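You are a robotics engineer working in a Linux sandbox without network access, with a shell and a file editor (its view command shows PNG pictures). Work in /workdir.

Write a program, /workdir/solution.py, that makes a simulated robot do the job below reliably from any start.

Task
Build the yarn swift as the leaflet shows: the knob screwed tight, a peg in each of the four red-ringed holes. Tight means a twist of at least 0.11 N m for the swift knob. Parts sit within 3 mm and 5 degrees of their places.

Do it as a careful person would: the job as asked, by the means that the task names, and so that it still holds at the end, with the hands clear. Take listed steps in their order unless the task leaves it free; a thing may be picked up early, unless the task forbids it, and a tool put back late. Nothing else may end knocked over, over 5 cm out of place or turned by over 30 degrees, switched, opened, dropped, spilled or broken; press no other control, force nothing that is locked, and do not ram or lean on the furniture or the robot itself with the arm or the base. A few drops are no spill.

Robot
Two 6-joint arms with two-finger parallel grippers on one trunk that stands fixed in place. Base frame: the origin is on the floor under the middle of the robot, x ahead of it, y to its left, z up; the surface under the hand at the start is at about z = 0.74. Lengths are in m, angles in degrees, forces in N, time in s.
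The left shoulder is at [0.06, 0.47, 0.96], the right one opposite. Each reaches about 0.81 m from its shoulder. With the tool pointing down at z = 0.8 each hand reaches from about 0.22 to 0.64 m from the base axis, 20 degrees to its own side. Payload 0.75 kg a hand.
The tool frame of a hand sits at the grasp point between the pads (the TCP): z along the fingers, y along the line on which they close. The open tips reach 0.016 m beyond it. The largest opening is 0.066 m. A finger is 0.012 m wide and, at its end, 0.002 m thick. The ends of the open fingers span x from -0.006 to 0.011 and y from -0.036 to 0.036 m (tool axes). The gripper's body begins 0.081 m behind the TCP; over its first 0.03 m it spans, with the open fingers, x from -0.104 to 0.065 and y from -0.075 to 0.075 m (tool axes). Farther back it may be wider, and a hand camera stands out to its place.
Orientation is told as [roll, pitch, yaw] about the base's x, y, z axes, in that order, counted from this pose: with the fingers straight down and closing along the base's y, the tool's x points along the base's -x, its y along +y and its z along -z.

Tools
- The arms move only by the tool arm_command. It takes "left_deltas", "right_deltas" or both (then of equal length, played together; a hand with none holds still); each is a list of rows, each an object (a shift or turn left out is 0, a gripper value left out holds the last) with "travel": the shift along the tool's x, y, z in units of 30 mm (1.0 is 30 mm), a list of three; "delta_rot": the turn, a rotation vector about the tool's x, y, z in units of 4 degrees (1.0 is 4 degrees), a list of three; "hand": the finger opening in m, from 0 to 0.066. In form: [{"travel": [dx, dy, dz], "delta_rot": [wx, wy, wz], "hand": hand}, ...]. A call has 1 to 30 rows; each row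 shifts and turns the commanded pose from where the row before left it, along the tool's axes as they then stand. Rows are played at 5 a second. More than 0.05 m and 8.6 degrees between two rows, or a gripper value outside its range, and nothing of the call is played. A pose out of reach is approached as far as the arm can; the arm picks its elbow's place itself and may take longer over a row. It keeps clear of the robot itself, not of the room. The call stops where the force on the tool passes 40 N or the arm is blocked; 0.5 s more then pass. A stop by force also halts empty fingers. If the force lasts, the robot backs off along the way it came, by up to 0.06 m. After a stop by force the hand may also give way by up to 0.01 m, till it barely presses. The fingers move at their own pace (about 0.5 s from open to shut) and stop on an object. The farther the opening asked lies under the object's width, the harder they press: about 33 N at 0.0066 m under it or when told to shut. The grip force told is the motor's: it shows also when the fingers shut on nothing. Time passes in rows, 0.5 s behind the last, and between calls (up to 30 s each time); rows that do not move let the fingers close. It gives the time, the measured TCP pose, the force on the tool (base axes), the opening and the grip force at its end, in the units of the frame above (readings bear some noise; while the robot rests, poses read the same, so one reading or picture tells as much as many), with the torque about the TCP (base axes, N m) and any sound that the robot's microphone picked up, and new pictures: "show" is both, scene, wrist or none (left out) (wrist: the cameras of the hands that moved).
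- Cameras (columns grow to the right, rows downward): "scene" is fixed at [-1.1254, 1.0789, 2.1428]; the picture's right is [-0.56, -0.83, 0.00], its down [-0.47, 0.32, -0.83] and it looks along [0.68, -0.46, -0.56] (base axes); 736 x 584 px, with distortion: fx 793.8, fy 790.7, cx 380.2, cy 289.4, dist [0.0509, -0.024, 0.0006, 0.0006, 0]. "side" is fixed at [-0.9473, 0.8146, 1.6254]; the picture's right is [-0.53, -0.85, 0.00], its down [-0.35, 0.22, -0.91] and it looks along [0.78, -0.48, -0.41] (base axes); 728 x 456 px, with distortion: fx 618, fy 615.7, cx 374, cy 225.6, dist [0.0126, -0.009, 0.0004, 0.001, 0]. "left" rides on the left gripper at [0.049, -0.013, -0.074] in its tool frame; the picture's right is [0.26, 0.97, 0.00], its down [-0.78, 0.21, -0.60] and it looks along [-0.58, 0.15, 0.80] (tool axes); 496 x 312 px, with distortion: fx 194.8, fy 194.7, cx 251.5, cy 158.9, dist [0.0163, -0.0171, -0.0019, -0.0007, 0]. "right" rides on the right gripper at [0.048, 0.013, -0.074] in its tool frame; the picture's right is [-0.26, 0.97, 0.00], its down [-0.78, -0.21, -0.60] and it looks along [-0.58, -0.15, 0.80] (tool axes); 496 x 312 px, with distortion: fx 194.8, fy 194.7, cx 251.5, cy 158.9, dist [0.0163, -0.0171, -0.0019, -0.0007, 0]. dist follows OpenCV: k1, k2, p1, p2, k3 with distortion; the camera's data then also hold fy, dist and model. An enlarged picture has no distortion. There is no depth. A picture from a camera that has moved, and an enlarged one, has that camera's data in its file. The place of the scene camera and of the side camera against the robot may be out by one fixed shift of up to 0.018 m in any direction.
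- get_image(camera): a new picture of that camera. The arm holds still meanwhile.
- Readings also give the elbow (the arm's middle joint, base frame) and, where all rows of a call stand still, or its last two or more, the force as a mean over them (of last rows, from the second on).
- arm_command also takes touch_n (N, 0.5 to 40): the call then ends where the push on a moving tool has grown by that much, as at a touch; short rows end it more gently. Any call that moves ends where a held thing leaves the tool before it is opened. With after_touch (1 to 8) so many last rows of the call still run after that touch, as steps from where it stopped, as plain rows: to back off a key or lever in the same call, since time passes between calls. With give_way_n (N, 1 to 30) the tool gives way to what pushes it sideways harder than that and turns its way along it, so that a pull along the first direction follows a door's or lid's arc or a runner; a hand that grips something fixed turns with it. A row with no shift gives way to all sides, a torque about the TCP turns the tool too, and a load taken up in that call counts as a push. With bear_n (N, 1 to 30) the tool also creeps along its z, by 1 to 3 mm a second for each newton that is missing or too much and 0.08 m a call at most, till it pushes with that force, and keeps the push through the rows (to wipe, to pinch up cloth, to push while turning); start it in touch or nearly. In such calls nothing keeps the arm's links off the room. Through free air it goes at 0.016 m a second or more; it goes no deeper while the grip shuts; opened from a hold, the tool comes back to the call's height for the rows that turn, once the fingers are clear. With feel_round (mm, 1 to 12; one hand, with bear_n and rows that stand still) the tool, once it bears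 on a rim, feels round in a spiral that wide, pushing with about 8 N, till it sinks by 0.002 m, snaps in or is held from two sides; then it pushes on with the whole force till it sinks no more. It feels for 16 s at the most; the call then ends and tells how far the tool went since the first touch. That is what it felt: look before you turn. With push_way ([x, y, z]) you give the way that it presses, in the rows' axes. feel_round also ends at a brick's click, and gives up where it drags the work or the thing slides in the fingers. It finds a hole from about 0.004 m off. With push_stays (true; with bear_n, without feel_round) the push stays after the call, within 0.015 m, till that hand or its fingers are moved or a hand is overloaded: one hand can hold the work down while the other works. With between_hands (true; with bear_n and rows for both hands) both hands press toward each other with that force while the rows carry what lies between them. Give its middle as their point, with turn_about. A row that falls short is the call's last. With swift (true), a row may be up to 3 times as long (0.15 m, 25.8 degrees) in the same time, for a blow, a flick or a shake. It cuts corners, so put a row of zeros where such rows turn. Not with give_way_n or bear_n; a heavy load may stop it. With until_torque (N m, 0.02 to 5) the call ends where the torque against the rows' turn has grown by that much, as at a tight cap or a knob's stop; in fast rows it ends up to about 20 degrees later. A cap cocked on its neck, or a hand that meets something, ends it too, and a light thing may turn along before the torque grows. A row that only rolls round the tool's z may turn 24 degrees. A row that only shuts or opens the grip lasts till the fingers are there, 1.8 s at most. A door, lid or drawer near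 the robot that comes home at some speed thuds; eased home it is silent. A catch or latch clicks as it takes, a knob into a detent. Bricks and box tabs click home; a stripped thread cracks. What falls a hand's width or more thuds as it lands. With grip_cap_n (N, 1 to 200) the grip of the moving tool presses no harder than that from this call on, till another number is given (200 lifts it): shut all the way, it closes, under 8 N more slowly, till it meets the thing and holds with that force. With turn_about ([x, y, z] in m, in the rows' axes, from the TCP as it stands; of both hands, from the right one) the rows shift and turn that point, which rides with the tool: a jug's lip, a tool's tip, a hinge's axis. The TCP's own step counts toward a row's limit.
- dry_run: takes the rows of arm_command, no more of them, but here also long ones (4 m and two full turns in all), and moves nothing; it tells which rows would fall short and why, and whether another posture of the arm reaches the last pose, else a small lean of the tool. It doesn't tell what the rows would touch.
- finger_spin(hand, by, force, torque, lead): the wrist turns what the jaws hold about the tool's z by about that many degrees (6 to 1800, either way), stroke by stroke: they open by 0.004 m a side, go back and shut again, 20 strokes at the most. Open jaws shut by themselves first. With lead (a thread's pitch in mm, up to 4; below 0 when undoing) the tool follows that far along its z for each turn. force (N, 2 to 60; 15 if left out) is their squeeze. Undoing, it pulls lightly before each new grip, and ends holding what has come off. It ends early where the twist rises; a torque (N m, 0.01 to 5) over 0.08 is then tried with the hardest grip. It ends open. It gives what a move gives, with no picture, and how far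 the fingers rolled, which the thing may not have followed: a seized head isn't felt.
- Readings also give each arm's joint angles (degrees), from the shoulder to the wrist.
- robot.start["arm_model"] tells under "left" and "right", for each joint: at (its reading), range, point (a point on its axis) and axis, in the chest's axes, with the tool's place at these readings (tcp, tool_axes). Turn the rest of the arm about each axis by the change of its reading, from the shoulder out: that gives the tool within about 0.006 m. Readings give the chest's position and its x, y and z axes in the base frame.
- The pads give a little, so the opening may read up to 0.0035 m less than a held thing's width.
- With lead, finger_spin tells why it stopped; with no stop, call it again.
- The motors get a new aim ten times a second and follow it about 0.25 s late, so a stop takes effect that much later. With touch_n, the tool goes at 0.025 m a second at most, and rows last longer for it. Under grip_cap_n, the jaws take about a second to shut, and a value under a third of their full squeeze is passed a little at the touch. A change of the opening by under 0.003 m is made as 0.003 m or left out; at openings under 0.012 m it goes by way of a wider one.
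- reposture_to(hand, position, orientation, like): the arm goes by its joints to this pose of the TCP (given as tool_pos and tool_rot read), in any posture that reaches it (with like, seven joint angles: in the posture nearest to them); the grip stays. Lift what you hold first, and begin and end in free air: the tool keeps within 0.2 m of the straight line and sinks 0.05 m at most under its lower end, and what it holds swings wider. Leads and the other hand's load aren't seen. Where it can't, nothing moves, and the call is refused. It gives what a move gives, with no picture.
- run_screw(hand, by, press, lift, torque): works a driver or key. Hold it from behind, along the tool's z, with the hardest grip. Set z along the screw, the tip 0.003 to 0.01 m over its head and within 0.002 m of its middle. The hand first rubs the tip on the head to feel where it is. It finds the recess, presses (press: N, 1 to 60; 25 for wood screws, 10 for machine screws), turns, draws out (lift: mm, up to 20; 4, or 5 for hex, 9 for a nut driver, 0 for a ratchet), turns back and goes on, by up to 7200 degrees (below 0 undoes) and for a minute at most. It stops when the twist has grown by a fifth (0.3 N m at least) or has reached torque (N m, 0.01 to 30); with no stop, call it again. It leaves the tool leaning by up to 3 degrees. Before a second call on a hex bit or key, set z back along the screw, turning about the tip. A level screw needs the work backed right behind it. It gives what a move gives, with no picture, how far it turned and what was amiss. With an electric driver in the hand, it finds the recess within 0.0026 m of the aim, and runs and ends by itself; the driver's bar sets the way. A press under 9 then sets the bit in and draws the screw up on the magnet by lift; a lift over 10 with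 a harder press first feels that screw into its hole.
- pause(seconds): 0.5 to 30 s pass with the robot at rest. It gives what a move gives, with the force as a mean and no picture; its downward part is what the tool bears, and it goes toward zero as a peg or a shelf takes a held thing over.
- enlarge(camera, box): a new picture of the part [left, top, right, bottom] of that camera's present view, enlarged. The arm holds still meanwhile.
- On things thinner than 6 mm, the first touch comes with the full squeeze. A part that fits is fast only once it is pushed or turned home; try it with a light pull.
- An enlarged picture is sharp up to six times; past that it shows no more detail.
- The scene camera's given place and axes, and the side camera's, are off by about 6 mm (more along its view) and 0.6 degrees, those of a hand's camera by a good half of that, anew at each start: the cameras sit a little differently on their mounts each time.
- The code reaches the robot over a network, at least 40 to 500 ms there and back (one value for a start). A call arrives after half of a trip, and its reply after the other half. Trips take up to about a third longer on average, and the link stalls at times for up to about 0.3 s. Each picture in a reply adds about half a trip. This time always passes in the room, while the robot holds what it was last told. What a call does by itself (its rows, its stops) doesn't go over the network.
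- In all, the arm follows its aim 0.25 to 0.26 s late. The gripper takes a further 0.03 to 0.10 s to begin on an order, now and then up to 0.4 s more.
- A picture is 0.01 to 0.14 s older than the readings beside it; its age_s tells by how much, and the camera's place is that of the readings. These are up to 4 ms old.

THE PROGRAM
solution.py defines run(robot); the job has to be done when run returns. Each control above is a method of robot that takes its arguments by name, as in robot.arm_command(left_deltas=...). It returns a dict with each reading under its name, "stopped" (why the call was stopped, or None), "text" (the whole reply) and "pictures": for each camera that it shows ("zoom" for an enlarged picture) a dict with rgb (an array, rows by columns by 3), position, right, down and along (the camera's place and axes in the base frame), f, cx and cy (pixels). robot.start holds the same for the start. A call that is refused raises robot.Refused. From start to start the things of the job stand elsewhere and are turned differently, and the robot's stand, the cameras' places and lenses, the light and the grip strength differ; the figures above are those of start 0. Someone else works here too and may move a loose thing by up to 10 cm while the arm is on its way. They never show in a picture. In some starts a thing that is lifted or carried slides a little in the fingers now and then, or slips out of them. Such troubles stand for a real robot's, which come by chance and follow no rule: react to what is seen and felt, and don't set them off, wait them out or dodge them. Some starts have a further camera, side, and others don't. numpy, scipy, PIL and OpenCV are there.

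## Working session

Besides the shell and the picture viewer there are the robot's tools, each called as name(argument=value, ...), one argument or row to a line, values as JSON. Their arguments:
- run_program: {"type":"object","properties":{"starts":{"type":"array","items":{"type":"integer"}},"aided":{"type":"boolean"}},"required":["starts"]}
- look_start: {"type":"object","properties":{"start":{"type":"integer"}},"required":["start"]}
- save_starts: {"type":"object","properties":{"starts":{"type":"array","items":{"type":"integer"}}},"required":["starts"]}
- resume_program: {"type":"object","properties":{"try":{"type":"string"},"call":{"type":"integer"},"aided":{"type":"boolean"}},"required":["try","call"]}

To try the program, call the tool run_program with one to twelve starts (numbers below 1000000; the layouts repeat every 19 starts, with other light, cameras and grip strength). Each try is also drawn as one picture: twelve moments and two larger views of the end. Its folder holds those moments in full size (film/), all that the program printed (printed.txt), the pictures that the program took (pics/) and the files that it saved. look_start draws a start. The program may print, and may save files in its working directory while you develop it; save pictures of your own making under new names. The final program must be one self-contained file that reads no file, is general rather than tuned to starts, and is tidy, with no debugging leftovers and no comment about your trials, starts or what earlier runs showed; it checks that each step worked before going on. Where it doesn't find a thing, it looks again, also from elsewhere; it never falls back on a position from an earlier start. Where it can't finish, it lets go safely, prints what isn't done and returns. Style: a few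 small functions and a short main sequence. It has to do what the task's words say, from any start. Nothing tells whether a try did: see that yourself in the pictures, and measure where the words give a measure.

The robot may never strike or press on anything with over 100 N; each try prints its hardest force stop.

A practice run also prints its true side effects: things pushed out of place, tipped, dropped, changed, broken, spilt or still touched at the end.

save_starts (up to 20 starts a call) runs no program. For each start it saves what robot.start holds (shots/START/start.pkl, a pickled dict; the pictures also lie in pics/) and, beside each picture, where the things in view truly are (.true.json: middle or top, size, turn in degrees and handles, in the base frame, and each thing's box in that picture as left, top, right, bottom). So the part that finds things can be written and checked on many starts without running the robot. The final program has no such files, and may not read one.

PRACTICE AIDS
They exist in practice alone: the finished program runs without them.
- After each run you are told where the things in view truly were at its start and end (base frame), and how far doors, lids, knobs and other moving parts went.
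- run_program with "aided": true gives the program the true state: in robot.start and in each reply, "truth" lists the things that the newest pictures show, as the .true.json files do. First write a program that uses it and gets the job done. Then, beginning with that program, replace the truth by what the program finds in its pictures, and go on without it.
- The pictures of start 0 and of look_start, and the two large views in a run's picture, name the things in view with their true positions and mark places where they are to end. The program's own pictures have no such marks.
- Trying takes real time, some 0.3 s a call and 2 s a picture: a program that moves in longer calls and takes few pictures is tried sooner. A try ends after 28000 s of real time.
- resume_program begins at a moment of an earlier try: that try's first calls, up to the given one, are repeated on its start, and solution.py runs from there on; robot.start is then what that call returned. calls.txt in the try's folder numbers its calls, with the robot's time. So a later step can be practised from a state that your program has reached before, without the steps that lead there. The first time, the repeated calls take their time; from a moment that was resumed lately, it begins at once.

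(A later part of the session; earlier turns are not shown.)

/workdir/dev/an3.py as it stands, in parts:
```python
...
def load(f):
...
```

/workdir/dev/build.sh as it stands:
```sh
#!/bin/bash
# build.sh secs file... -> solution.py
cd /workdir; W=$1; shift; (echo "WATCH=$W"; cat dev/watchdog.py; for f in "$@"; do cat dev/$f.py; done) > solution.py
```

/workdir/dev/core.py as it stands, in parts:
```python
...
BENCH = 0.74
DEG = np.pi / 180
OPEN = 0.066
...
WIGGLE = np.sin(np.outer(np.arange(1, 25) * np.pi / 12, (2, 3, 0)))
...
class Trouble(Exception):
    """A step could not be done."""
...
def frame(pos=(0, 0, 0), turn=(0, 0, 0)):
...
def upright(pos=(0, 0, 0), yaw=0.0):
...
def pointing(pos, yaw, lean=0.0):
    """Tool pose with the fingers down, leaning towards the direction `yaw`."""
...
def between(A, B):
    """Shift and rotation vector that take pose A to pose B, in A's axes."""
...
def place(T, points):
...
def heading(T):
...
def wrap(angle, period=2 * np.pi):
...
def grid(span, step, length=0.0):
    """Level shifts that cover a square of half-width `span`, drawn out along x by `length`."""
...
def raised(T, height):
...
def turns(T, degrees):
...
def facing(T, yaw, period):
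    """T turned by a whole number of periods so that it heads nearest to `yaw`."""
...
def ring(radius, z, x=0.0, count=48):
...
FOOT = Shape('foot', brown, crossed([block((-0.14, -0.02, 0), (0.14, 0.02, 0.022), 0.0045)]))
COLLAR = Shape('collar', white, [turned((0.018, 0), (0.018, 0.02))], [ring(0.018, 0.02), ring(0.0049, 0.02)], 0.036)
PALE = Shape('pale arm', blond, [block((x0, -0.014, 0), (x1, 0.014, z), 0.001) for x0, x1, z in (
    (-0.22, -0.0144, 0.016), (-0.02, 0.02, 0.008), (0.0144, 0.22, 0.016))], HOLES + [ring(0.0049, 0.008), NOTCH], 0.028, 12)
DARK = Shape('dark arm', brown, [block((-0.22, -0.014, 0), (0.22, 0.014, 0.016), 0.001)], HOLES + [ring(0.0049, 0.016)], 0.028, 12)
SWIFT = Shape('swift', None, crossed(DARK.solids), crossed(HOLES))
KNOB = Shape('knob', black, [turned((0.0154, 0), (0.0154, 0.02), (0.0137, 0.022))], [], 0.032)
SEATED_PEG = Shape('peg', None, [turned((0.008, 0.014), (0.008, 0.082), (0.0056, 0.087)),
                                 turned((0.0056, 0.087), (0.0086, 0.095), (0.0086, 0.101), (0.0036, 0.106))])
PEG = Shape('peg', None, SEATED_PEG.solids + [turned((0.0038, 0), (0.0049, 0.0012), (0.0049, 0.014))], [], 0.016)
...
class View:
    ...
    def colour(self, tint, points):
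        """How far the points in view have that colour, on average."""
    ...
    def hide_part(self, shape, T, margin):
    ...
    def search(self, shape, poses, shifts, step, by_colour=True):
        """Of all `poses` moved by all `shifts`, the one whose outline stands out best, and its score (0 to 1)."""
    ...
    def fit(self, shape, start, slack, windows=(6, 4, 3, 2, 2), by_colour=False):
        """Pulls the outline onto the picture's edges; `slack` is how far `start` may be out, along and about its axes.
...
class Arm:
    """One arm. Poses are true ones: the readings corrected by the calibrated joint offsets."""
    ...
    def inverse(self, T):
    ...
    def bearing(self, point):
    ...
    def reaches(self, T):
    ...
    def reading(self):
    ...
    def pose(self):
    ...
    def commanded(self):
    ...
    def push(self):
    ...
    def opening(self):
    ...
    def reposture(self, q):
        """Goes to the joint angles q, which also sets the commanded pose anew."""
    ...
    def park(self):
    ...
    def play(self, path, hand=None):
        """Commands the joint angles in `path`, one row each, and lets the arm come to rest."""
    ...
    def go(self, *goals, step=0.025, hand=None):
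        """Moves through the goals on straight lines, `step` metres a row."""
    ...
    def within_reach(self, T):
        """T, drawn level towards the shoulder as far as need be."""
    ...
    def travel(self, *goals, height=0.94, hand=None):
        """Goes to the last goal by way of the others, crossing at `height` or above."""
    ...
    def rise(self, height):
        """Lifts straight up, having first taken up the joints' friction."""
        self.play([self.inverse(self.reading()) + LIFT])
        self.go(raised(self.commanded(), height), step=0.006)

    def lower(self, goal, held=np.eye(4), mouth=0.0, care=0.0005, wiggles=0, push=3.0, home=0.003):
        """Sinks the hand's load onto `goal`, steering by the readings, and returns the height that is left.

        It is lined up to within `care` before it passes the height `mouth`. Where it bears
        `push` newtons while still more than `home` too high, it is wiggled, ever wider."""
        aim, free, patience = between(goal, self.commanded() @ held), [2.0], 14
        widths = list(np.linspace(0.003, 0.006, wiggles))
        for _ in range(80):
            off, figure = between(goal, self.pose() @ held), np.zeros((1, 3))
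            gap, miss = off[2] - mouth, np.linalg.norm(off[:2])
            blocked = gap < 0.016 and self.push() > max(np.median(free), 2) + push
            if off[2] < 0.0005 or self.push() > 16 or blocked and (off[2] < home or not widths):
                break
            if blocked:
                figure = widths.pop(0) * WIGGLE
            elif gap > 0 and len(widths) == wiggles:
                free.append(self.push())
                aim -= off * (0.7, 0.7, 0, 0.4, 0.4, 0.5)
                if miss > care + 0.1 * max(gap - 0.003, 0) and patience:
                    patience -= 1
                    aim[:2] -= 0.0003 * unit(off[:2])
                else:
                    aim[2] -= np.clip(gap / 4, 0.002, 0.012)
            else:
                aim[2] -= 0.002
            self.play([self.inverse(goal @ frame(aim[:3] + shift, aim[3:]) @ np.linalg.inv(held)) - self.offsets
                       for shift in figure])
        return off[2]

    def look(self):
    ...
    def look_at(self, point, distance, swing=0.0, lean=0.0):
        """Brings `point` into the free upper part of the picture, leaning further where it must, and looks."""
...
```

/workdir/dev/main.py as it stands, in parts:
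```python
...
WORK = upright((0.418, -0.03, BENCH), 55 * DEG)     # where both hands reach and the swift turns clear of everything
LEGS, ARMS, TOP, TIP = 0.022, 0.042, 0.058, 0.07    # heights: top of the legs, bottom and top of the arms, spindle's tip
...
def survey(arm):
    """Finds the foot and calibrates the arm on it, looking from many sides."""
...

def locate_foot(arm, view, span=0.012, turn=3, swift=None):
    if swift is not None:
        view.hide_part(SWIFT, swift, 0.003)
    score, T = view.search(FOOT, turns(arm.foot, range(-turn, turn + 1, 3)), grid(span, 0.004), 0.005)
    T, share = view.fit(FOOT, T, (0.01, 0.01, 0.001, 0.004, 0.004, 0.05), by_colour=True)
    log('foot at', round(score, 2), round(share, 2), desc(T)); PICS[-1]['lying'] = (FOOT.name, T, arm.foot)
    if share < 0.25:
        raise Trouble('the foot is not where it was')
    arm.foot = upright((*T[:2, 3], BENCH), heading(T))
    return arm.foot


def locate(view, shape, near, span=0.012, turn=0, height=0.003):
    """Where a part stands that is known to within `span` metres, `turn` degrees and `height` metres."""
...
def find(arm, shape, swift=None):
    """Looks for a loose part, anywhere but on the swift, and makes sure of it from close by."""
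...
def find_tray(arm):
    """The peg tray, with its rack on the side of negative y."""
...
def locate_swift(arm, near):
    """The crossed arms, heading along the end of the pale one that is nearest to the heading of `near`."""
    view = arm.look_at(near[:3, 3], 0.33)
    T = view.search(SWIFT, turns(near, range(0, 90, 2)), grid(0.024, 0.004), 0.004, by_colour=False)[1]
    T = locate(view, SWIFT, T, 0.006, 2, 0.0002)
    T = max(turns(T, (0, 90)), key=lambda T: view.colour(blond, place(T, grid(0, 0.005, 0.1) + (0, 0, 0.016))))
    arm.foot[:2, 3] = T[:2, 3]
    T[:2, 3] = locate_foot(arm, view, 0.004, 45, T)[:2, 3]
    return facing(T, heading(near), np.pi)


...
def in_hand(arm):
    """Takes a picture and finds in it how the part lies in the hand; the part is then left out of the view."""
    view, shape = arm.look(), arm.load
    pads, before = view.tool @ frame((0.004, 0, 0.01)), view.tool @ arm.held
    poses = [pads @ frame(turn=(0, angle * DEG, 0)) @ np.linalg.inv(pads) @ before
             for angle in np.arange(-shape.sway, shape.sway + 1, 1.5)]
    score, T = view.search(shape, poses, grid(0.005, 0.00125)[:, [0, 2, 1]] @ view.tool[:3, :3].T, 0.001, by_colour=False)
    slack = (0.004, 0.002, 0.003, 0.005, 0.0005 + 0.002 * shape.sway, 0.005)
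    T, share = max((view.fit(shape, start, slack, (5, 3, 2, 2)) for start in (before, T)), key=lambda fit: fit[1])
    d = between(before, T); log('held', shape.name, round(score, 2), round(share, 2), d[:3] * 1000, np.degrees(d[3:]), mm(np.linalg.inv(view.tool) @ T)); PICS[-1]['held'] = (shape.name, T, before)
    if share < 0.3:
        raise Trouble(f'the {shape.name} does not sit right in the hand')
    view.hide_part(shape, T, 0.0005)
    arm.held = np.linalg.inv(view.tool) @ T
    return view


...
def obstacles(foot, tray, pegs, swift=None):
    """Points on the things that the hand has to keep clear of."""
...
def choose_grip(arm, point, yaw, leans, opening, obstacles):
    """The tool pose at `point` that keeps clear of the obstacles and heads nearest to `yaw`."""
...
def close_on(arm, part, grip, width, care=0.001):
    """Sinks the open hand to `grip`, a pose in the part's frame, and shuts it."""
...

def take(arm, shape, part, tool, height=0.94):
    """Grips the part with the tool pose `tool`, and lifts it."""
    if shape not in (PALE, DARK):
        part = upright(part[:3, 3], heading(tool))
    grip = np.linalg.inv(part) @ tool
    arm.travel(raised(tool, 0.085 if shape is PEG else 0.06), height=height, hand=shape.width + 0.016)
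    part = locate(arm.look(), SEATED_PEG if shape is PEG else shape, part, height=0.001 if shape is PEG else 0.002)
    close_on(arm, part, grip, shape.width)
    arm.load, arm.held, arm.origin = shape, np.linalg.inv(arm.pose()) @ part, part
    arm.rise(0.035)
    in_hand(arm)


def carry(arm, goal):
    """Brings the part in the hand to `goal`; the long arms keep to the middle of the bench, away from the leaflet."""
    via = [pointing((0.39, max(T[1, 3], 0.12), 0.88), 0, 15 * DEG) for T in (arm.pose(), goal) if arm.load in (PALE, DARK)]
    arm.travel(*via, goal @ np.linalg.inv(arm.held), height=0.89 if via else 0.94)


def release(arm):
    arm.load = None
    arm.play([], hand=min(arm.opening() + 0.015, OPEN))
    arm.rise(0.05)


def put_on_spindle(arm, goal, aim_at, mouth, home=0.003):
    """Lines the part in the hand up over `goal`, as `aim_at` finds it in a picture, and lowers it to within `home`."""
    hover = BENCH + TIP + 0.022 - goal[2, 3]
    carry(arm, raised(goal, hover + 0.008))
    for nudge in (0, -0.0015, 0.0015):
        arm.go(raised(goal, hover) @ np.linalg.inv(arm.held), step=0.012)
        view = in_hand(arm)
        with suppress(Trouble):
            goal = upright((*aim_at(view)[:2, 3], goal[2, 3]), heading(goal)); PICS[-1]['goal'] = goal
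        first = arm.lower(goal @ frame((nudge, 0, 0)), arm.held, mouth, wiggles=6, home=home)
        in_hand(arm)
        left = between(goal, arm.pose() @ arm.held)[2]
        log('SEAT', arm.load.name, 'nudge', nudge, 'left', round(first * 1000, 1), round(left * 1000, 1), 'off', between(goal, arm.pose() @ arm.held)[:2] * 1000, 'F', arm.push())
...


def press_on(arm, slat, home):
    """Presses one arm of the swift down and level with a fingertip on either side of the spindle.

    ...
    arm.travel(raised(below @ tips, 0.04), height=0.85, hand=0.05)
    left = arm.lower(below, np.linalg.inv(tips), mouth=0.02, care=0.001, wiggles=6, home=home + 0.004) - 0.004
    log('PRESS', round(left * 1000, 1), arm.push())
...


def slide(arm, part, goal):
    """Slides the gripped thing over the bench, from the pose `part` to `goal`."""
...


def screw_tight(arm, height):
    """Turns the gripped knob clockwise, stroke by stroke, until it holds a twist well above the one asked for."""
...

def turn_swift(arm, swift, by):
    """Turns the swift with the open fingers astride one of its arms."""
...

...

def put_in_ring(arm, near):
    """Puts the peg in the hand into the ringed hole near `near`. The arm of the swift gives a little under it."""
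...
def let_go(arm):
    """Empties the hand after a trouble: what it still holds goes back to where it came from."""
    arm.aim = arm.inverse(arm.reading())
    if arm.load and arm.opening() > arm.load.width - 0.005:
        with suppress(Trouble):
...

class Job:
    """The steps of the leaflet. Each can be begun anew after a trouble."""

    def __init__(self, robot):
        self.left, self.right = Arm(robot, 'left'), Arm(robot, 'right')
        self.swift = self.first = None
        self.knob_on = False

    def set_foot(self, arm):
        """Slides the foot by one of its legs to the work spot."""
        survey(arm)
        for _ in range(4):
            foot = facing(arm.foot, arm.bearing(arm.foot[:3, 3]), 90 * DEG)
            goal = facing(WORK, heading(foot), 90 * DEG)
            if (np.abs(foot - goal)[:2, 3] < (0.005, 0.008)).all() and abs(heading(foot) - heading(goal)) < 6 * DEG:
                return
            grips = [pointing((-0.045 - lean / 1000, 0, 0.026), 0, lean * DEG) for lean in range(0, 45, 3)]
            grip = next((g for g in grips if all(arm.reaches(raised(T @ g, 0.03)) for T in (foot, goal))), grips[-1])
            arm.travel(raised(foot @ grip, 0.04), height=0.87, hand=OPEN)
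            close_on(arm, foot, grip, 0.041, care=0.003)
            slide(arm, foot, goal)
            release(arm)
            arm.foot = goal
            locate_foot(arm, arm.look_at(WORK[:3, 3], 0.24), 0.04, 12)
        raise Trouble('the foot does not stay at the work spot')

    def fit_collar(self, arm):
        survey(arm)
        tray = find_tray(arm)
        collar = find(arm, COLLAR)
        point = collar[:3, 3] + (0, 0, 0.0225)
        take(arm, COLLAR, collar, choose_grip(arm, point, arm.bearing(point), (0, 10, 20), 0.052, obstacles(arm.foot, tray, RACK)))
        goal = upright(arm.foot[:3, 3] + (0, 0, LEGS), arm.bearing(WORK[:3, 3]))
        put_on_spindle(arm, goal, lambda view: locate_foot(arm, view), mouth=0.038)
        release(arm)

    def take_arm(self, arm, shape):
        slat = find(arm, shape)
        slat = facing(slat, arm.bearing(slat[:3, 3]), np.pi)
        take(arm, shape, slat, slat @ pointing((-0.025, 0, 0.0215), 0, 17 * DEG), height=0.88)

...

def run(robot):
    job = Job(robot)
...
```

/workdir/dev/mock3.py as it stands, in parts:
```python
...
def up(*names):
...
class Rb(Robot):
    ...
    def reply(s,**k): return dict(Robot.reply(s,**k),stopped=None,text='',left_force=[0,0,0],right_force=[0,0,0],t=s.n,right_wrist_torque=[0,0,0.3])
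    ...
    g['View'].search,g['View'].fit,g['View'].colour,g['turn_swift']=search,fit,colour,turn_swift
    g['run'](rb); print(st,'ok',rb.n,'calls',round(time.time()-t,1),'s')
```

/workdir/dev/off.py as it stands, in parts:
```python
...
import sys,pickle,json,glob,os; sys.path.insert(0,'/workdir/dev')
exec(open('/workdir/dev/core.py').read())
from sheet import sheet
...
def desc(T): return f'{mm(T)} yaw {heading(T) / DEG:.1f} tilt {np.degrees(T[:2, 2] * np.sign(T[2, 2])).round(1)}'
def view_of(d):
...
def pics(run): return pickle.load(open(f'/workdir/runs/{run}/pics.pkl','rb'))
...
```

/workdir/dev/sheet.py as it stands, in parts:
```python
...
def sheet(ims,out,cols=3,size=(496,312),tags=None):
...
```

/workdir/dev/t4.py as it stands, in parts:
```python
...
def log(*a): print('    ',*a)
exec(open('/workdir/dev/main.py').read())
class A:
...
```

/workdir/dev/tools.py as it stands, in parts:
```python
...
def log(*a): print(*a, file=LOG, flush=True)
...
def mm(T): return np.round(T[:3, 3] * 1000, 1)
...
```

```bash
cd /workdir && cat > dev/t9.py <<'EOF'
exec(open('/workdir/dev/off.py').read())
RACK = [upright((x, -0.035, 0.01)) for x in (-0.09, -0.03, 0.03, 0.09)]
for r in [f'017_start{k}' for k in (1,3,5,9,14,16,18)]+['016_start0']:
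    P=pics(r)
    print(r,'pale yaw',[round(heading(p['lying'][1])/DEG,1) for p in P if p['tag']=='dark arm' and 'lying' in p and p['lying'][0]=='pale arm'])
    for i,p in enumerate(P):
        if 'lying' in p and p['lying'][0]=='peg tray' and p['tag'][:3] in('peg','kno'):
            v=view_of(p); T=p['lying'][1]; T=upright(T[:3,3],heading(T))
            T=min(turns(T,(0,180)),key=lambda T: v.colour(grey,place(T,grid(0,0.005,0.1)+RACK[0][:3,3]*(0,1,2))))
            print('  ',i,p['tag'],[round(float(v.search(SEATED_PEG,[T@R],grid(0.008,0.002),0.002,False)[0]),2) for R in RACK],
              [round(float(v.colour(grey,place(T@R,grid(0,0.005,0.02)[:,[1,2,0]]+(0,0,0.08)))),2) for R in RACK])
EOF
python3 dev/t9.py
```

```text
017_start1 pale yaw [np.float64(0.7), np.float64(1.1)]
   47 knob [0.76, 0.91, 0.85, 0.75] [0.0, 0.0, 0.0, 0.0]
   54 peg 1 [0.8, 0.92, 0.87, 0.77] [0.0, 0.0, 0.0, 0.0]
   62 peg 2 [0.75, 0.92, 0.86, 0.75] [0.23, 0.0, 0.0, 0.0]
   70 peg 3 [0.84, 0.58, 0.85, 0.76] [0.28, 0.31, 0.0, 0.0]
   78 peg 4 [0.88, 0.57, 0.55, 0.75] [0.26, 0.26, 0.25, 0.0]
017_start3 pale yaw [np.float64(-0.1), np.float64(0.2), np.float64(-0.2)]
   51 knob [0.84, 0.89, 0.89, 0.8] [0.0, 0.0, 0.0, 0.0]
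017_start5 pale yaw [np.float64(0.4), np.float64(0.5)]
   45 knob [0.72, 0.78, 0.89, 0.78] [0.0, 0.0, 0.0, 0.0]
   52 peg 1 [0.8, 0.82, 0.87, 0.75] [0.0, 0.0, 0.0, 0.0]
   56 peg 1 [0.82, 0.74, 0.87, 0.77] [0.0, 0.0, 0.0, 0.0]
   59 peg 1 [0.86, 0.74, 0.88, 0.79] [0.0, 0.0, 0.0, 0.0]
   62 peg 1 [0.92, 0.79, 0.87, 0.78] [0.0, 0.0, 0.0, 0.0]
017_start9 pale yaw [np.float64(0.2), np.float64(0.2)]
017_start14 pale yaw [np.float64(-0.4), np.float64(-0.3)]
   45 knob [0.89, 0.81, 0.87, 0.74] [0.0, 0.0, 0.0, 0.0]
   52 peg 1 [0.84, 0.8, 0.9, 0.79] [0.0, 0.0, 0.0, 0.0]
   60 peg 2 [0.87, 0.82, 0.86, 0.75] [0.0, 0.0, 0.0, 0.0]
   68 peg 3 [0.83, 0.7, 0.88, 0.74] [0.0, 0.0, 0.0, 0.0]
   76 peg 4 [0.82, 0.68, 0.66, 0.81] [0.0, 0.0, 0.0, 0.0]
   83 peg 4 [0.78, 0.64, 0.69, 0.32] [0.0, 0.0, 0.0, 0.0]
   86 peg 4 [0.79, 0.64, 0.69, 0.33] [0.0, 0.0, 0.0, 0.0]
   89 peg 4 [0.78, 0.64, 0.69, 0.33] [0.0, 0.0, 0.0, 0.0]
017_start16 pale yaw [np.float64(-0.4), np.float64(-0.2)]
017_start18 pale yaw []
016_start0 pale yaw [np.float64(-0.1), np.float64(0.1)]
   53 knob [0.78, 0.89, 0.85, 0.75] [0.0, 0.0, 0.0, 0.0]
   63 peg 1 [0.78, 0.89, 0.86, 0.74] [0.0, 0.0, 0.0, 0.0]
   71 peg 2 [0.66, 0.88, 0.86, 0.75] [0.39, 0.0, 0.0, 0.0]
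   79 peg 3 [0.66, 0.58, 0.81, 0.73] [0.38, 0.36, 0.0, 0.0]
   90 peg 4 [0.66, 0.57, 0.55, 0.75] [0.36, 0.43, 0.35, 0.0]
```

```bash
cd /workdir && cat > dev/t10.py <<'EOF'
exec(open('/workdir/dev/off.py').read())
ims=[]
for r,i in (('017_start14',68),('017_start1',62),('017_start5',56),('017_start5',62)):
    ims.append(cv2.resize(pics(r)[i]['rgb'],None,fx=1.3,fy=1.3))
cv2.imwrite('pics/sheet.png',np.vstack([np.hstack(ims[:2]),np.hstack(ims[2:])])[...,::-1])
EOF
python3 dev/t10.py
```

```text
(no output)
```

View /workdir/pics/sheet.png

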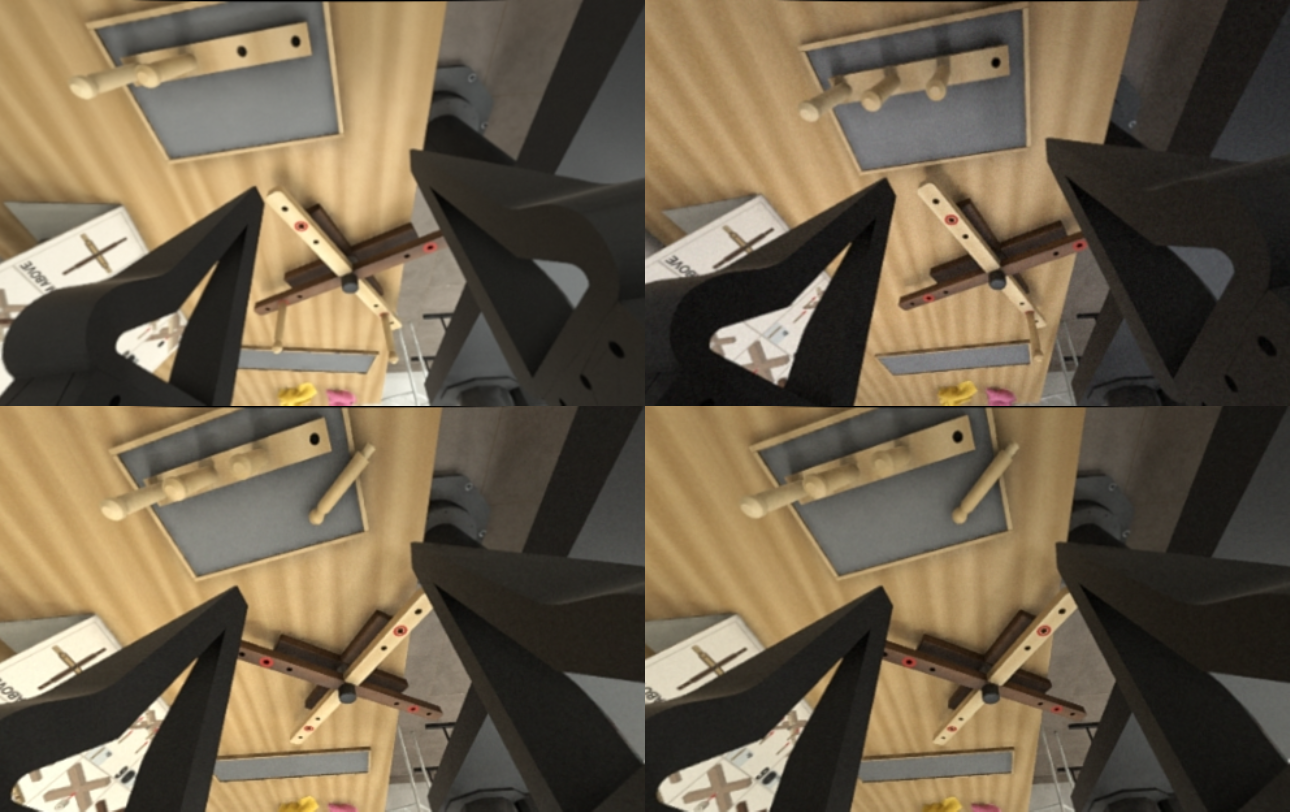

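```bash
cd /workdir && python3 - <<'EOF'
import re
c=open('dev/core.py').read(); m=open('dev/main.py').read()
def sub(s,a,b):
    assert s.count(a)==1,(s.count(a),a); return s.replace(a,b)
def func(s,name,new):
    i=s.index(name); ind=len(s[:i])-len(s[:i].rstrip(' '))
    j=re.compile(r'\n\n+ {0,%d}\S'%ind).search(s,s.index('"""\n',i)+1 if False else i)
    return s[:i]+new.strip()+s[j.start():]
# ---- core
c=sub(c,"self.go(raised(self.commanded(), height), step=0.006)","self.go(self.within_reach(raised(self.commanded(), height)), step=0.006)")
c=sub(c,"widths = list(np.linspace(0.003, 0.006, wiggles))","widths = [0.003 + 0.0006 * k for k in range(wiggles)]")
c=sub(c,"""                figure = widths.pop(0) * WIGGLE
""","""                aim[:2] -= 0.7 * off[:2]
                figure = widths.pop(0) * WIGGLE
""")
# ---- main
m=func(m,"def locate_foot(",'''
def locate_foot(arm, view, span=0.02, turn=3):
    """Where the foot stands. It counts as unmoved unless another place fits the picture clearly better."""
    found = view.search(FOOT, turns(arm.foot, range(-turn, turn + 1, 3)), grid(span, 0.004), 0.005)[1]
    kept, moved = (view.fit(FOOT, T, (slack, slack, 1e-4, 1e-3, 1e-3, 0.05), by_colour=True)
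                   for T, slack in ((arm.foot, 0.0004), (found, 0.0004 + span)))
    T, share = moved if moved[1] > kept[1] + 0.1 else kept
    log('foot at', round(kept[1], 2), round(moved[1], 2), desc(T), mm(T) - mm(arm.foot)); PICS[-1]['lying'] = (FOOT.name, T, arm.foot)
    if share < 0.25:
        raise Trouble('the foot is not where it was')
    arm.foot = upright((*T[:2, 3], BENCH), heading(T))
    return arm.foot
''')
m=sub(m,"""    arm.foot[:2, 3] = T[:2, 3]
    T[:2, 3] = locate_foot(arm, view, 0.004, 45, T)[:2, 3]
""","""    arm.foot[:2, 3] = T[:2, 3]
    view.hide_part(SWIFT, T, 0.003)
    locate_foot(arm, view, 0, 45)
""")
m=sub(m,"""    score, T = view.search(shape, poses, grid(0.005, 0.00125)[:, [0, 2, 1]] @ view.tool[:3, :3].T, 0.001, by_colour=False)
""","""    slides = grid(0.005, 0.00125, 0.005)[:, [1, 2, 0]] + (0, 0, 0.005)
    score, T = view.search(shape, poses, slides @ view.tool[:3, :3].T, 0.001, by_colour=False)
""")
m=sub(m,"def take(arm, shape, part, tool, height=0.94):","def take(arm, shape, part, tool):")
m=sub(m,"    arm.travel(raised(tool, 0.085 if shape is PEG else 0.06), height=height, hand=shape.width + 0.016)",
"    arm.travel(raised(tool, 0.085 if shape is PEG else 0.06), hand=shape.width + 0.016)")
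m=sub(m,"""np.linalg.inv(arm.pose()) @ part, part
    arm.rise""","""np.linalg.inv(arm.pose()) @ part, part
    arm.held[1, 3] = 0
    arm.rise""")
m=sub(m,"max(T[1, 3], 0.12), 0.88), 0, 15 * DEG)","max(T[1, 3], 0.12), 0.86), 0, 17 * DEG)")
m=sub(m,"height=0.89 if via else 0.94)","height=0.86 if via else 0.91)")
m=func(m,"def release(",'''
def release(arm, margin=0.015):
    arm.load = None
    arm.play([], hand=min(arm.opening() + margin, OPEN))
    arm.rise(0.05)
''')
m=func(m,"def put_on_spindle(",'''
def put_on_spindle(arm, goal, mouth, home, sits, below=None, wiggles=6):
    """Lines the part in the hand up over the foot, and lowers it until it `sits` within a range of heights over `goal`.

    `below` is the shape and pose of what is on the spindle already and hides the foot."""
    hover = BENCH + TIP + 0.022 - goal[2, 3]
    carry(arm, raised(goal, hover + 0.008))
    for nudge in (0, -0.0015, 0.0015):
        arm.go(raised(goal, hover) @ np.linalg.inv(arm.held), step=0.012)
        view = in_hand(arm)
        if below:
            view.hide_part(*below, 0.003)
        goal = upright((*locate_foot(arm, view)[:2, 3], goal[2, 3]), heading(goal)); PICS[-1]['goal'] = goal
        first = arm.lower(goal @ frame((nudge, 0, 0)), arm.held, mouth, wiggles=wiggles, home=home)
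        in_hand(arm)
        left = between(goal, arm.pose() @ arm.held)[2]
        log('SEAT', arm.load.name, 'nudge', nudge, 'left', round(first * 1000, 1), round(left * 1000, 1), 'off', between(goal, arm.pose() @ arm.held)[:2] * 1000, 'F', arm.push())
        if sits[0] < left < sits[1]:
            return
        arm.rise(hover - left - 0.01)
    raise Trouble(f'the {arm.load.name} does not go onto the spindle')
''')
m=sub(m,"def press_on(arm, slat, home):","def press_on(arm, slat, home, wiggles):")
m=sub(m,"care=0.001, wiggles=6, home=home + 0.004)","care=0.001, wiggles=wiggles, home=home + 0.004)")
m=sub(m,"def slide(arm, part, goal):",'''def square_up(arm, slat):
    """Grips an arm that is wedged askew in the notch, and works it upright."""
    slat, grip = facing(slat, arm.bearing(slat[:3, 3]), np.pi), pointing((-0.026, 0, 0.0225), 0, 10 * DEG)
    arm.travel(raised(slat @ grip, 0.05), height=0.85, hand=0.046)
    close_on(arm, slat, grip, DARK.width + 0.002)
    for width in (0.003, 0.005, 0.006):
        arm.play([arm.inverse(frame(shift) @ arm.commanded()) - arm.offsets for shift in width * WIGGLE]); log('SQUARE', arm.opening())
        if arm.opening() < DARK.width:
            break
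    release(arm)


def slide(arm, part, goal):''')
m=sub(m,"def turn_swift(",'''def grip_knob(arm, swift):
    seat, grip = upright(swift[:3, 3] + (0, 0, 0.018), arm.bearing(swift[:3, 3])), pointing((0, 0, 0.0215), 0)
    arm.travel(raised(seat @ grip, 0.05), height=0.88, hand=0.048)
    close_on(arm, seat, grip, KNOB.width)


def turn_swift(''')
m=sub(m,"def put_in_ring(",'''def peg_stands(view, hole):
    score, T = view.search(SEATED_PEG, [raised(hole, -0.014)], grid(0.012, 0.002), 0.002, by_colour=False)
    T, share = view.fit(SEATED_PEG, T, (0.005, 0.005, 0.001, 0.03, 0.03, 0.001))
    log('stands', round(score, 2), round(share, 2), desc(T)); PICS[-1]['lying'] = (PEG.name, T, raised(hole, -0.014))
    return share > 0.5


def put_in_ring(''')
m=sub(m,"""    arm.aim = arm.inverse(arm.reading())
    if arm.load and""","""    if arm.load and""")
i=m.index("class Job:")
m=m[:i]+'''class Job:
    """The steps of the leaflet. Each can be begun anew after a trouble."""

    def __init__(self, robot):
        self.left, self.right = Arm(robot, 'left'), Arm(robot, 'right')
        self.swift = self.first = None
        self.knob_on, self.rack, self.rings_tried = False, list(RACK), set()

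    def set_foot(self, arm):
        """Slides the foot by one of its legs to the work spot."""
        survey(arm)
        for _ in range(4):
            foot = facing(arm.foot, arm.bearing(arm.foot[:3, 3]), 90 * DEG)
            goal = facing(WORK, heading(foot), 90 * DEG)
            if (np.abs(foot - goal)[:2, 3] < (0.005, 0.008)).all() and abs(heading(foot) - heading(goal)) < 6 * DEG:
                return
            grips = [pointing((-0.045 - lean / 1000, 0, 0.026), 0, lean * DEG) for lean in range(0, 45, 3)]
            grip = next((g for g in grips if all(arm.reaches(raised(T @ g, 0.03)) for T in (foot, goal))), grips[-1])
            arm.travel(raised(foot @ grip, 0.04), height=0.87, hand=OPEN)
            close_on(arm, foot, grip, 0.041, care=0.003)
            slide(arm, foot, goal)
            release(arm)
            arm.foot = goal
            locate_foot(arm, arm.look_at(WORK[:3, 3], 0.24), 0.04, 12)
        raise Trouble('the foot does not stay at the work spot')

    def fit_collar(self, arm):
        survey(arm)
        tray = find_tray(arm)
        collar = find(arm, COLLAR)
        point = collar[:3, 3] + (0, 0, 0.0215)
        take(arm, COLLAR, collar, choose_grip(arm, point, arm.bearing(point), (0, 10, 20), 0.052, obstacles(arm.foot, tray, RACK)))
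        goal = upright(arm.foot[:3, 3] + (0, 0, LEGS), arm.bearing(WORK[:3, 3]))
        put_on_spindle(arm, goal, mouth=0.038, home=0.003, sits=(-0.005, 0.0045))
        release(arm)

    def take_arm(self, arm, shape, off_centre):
        slat = find(arm, shape)
        slat = facing(slat, arm.bearing(slat[:3, 3]), np.pi)
        take(arm, shape, slat, slat @ pointing((-off_centre, 0, 0.0195), 0, 17 * DEG))

    def fit_pale_arm(self, arm):
        locate_foot(arm, arm.look_at(WORK[:3, 3], 0.26), 0.06, 15)
        self.take_arm(arm, PALE, 0.016)
        self.swift = upright(arm.foot[:3, 3] + (0, 0, ARMS), -11 * DEG)
        put_on_spindle(arm, self.swift, mouth=0.018, home=0.003, sits=(-0.005, 0.008))
        release(arm)

    def fit_dark_arm(self, arm):
        view = arm.look_at(self.swift[:3, 3], 0.25)
        self.swift = locate(view, PALE, self.swift, 0.02, 10, 0.0002)
        view.hide_part(PALE, self.swift, 0.003)
        self.swift[:2, 3] = locate_foot(arm, view, 0.04, 12)[:2, 3]
        self.take_arm(arm, DARK, 0.025)
        put_on_spindle(arm, self.swift @ upright(yaw=-90 * DEG), mouth=0.016, home=0.005, sits=(-0.005, 0.014),
                       below=(PALE, self.swift), wiggles=4)
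        release(arm)

    def join_arms(self, arm):
        """Presses the dark arm down until it is flush with the pale one."""
        for _ in range(3):
            self.swift = locate_swift(arm, self.swift)
            dark, level = self.swift @ upright(yaw=90 * DEG), press_on(arm, self.swift, 0.004, 3)
            if level < 0.004 and press_on(arm, dark, level + 0.0015, 2) < level + 0.002:
                return
            square_up(arm, dark)
        raise Trouble('the arms do not sit in each other')

    def turn(self, arm, by):
        turn_swift(arm, self.swift, by)
        self.swift = locate_swift(arm, self.swift @ upright(yaw=by / 2))

    def take_knob(self, arm):
        """Turns the swift's arms out of the way if need be, and picks the knob up."""
        try:
            knob = find(arm, KNOB, self.swift)
        except Trouble:
            self.turn(arm, -45 * DEG)
            knob = find(arm, KNOB, self.swift)
        x, y = between(self.swift, knob)[:2]
        if min(abs(x), abs(y)) < 0.06 and np.hypot(x, y) < 0.28:
            self.turn(arm, wrap(np.arctan2(y, x) + 45 * DEG, 90 * DEG))
        point, others = knob[:3, 3] + (0, 0, 0.0225), obstacles(arm.foot, find_tray(arm), RACK, self.swift)
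        take(arm, KNOB, knob, choose_grip(arm, point, arm.bearing(point), (0,), 0.048, others))

    def fit_knob(self, arm):
        self.swift = locate_swift(arm, self.swift)
        seat = upright(self.swift[:3, 3] + (0, 0, 0.016), arm.bearing(WORK[:3, 3]))
        if self.knob_on and arm.look().colour(coal, place(seat, ring(0.008, 0.026))) > 0.5:
            grip_knob(arm, self.swift)
        else:
            self.take_knob(arm)
            put_on_spindle(arm, seat, mouth=0.012, home=0.006, sits=(0.0025, 0.011), below=(SWIFT, self.swift), wiggles=2)
            self.knob_on, arm.load = True, None
        screw_tight(arm, seat[2, 3] + 0.0235)
        self.swift[:2, 3] = arm.pose()[:2, 3]
        release(arm, OPEN)

    def centre_swift(self, arm):
        """Slides the swift back by its knob if it has wandered from where its arms turn clear of everything."""
        self.swift = locate_swift(arm, self.swift)
        if np.linalg.norm((self.swift - WORK)[:2, 3]) > 0.012:
            grip_knob(arm, self.swift)
            slide(arm, upright(self.swift[:3, 3]), upright((*WORK[:2, 3], self.swift[2, 3])))
            release(arm)
            self.swift[:2, 3] = WORK[:2, 3]
            self.swift = locate_swift(arm, self.swift)

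    def bring_ring(self, arm, number):
        """Turns a ring to the one spot where the pegs are put in, with the arms over the foot's legs."""
        self.centre_swift(arm)
        if self.first is None:
            self.first = heading(facing(arm.foot, heading(self.swift), 90 * DEG))
        for _ in range(5):
            by = wrap(heading(facing(arm.foot, self.first - number * 90 * DEG, 90 * DEG)) - heading(self.swift)); log('by', round(by / DEG, 1))
            if abs(by) < (3 if number == 3 else 8) * DEG:
                return facing(self.swift, -135 * DEG, 90 * DEG) @ upright((0.15, 0, 0.016), np.pi)
            self.turn(arm, by)
        raise Trouble('the swift does not turn')

    def take_peg(self, arm):
        tray = find_tray(arm)
        if not self.rack:
            raise Trouble('no peg is left in the rack')
        peg, others = tray @ self.rack[0], obstacles(arm.foot, tray, self.rack[1:])
        take(arm, PEG, peg, choose_grip(arm, peg[:3, 3] + (0, 0, 0.06), heading(tray) + 90 * DEG, (15,), 0.032, others))

    def fit_peg(self, arm, number):
        hole = self.bring_ring(arm, number)
        if number in self.rings_tried and peg_stands(arm.look_at(hole[:3, 3], 0.22, 0, 15 * DEG), hole):
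            return
        self.take_peg(arm)
        self.rings_tried.add(number)
        hole = put_in_ring(arm, hole)
        self.rack.pop(0)
        release(arm)
        if not peg_stands(arm.look(), hole):
            raise Trouble('the peg does not stand in its hole')

    def attempt(self, arm, step, *arguments):
        """Does one step with one arm, the other parked; after a trouble it lets go and begins the step anew."""
        for _ in range(4):
            try:
                (self.right if arm is self.left else self.left).park()
                if arm.aim is None:
                    arm.park()
                arm.reposture(arm.aim)
                step(arm, *arguments)
                return True
            except Trouble as trouble:
                print(f'Trouble: {trouble}.'); log('TROUBLE', trouble, arm.reply['t'])
                with suppress(Trouble):
                    let_go(arm)
        return False


'''+m[m.index("def run(robot):"):]
open('dev/core.py','w').write(c); open('dev/main.py','w').write(m)
EOF
dev/build.sh 14000 core tools main tail && timeout 500 python3 dev/mock3.py 0 13 16 | grep -v slow
```

```text
Trouble: the knob does not go onto the spindle.
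Trouble: the knob does not go onto the spindle.
Trouble: the knob does not go onto the spindle.
Trouble: the knob does not go onto the spindle.
Not done: knob, peg 1, peg 2, peg 3, peg 4
0 ok 768 calls 18.9 s
Trouble: the knob does not go onto the spindle.
Trouble: the knob does not go onto the spindle.
Trouble: the knob does not go onto the spindle.
Trouble: the knob does not go onto the spindle.
Not done: knob, peg 1, peg 2, peg 3, peg 4
13 ok 764 calls 15.5 s
Trouble: the knob does not go onto the spindle.
Trouble: the knob does not go onto the spindle.
Trouble: the knob does not go onto the spindle.
Trouble: the knob does not go onto the spindle.
Not done: knob, peg 1, peg 2, peg 3, peg 4
16 ok 763 calls 17.0 s
```

```bash
cd /workdir && python3 - <<'EOF'
s=open('dev/mock3.py').read()
s=s.replace("    g['run'](rb)","    real_put=g['put_on_spindle']; g['put_on_spindle']=lambda *a,**k: real_put(*a,**dict(k,sits=(-1,1)))\n    g['run'](rb)")
open('dev/mock3.py','w').write(s)
EOF
timeout 550 python3 dev/mock3.py 0 13 16 2 7 18| grep -v slow
```

```text
0 ok 703 calls 17.8 s
13 ok 702 calls 18.6 s
16 ok 701 calls 17.1 s
2 ok 678 calls 17.0 s
7 ok 676 calls 18.1 s
18 ok 702 calls 19.8 s
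```

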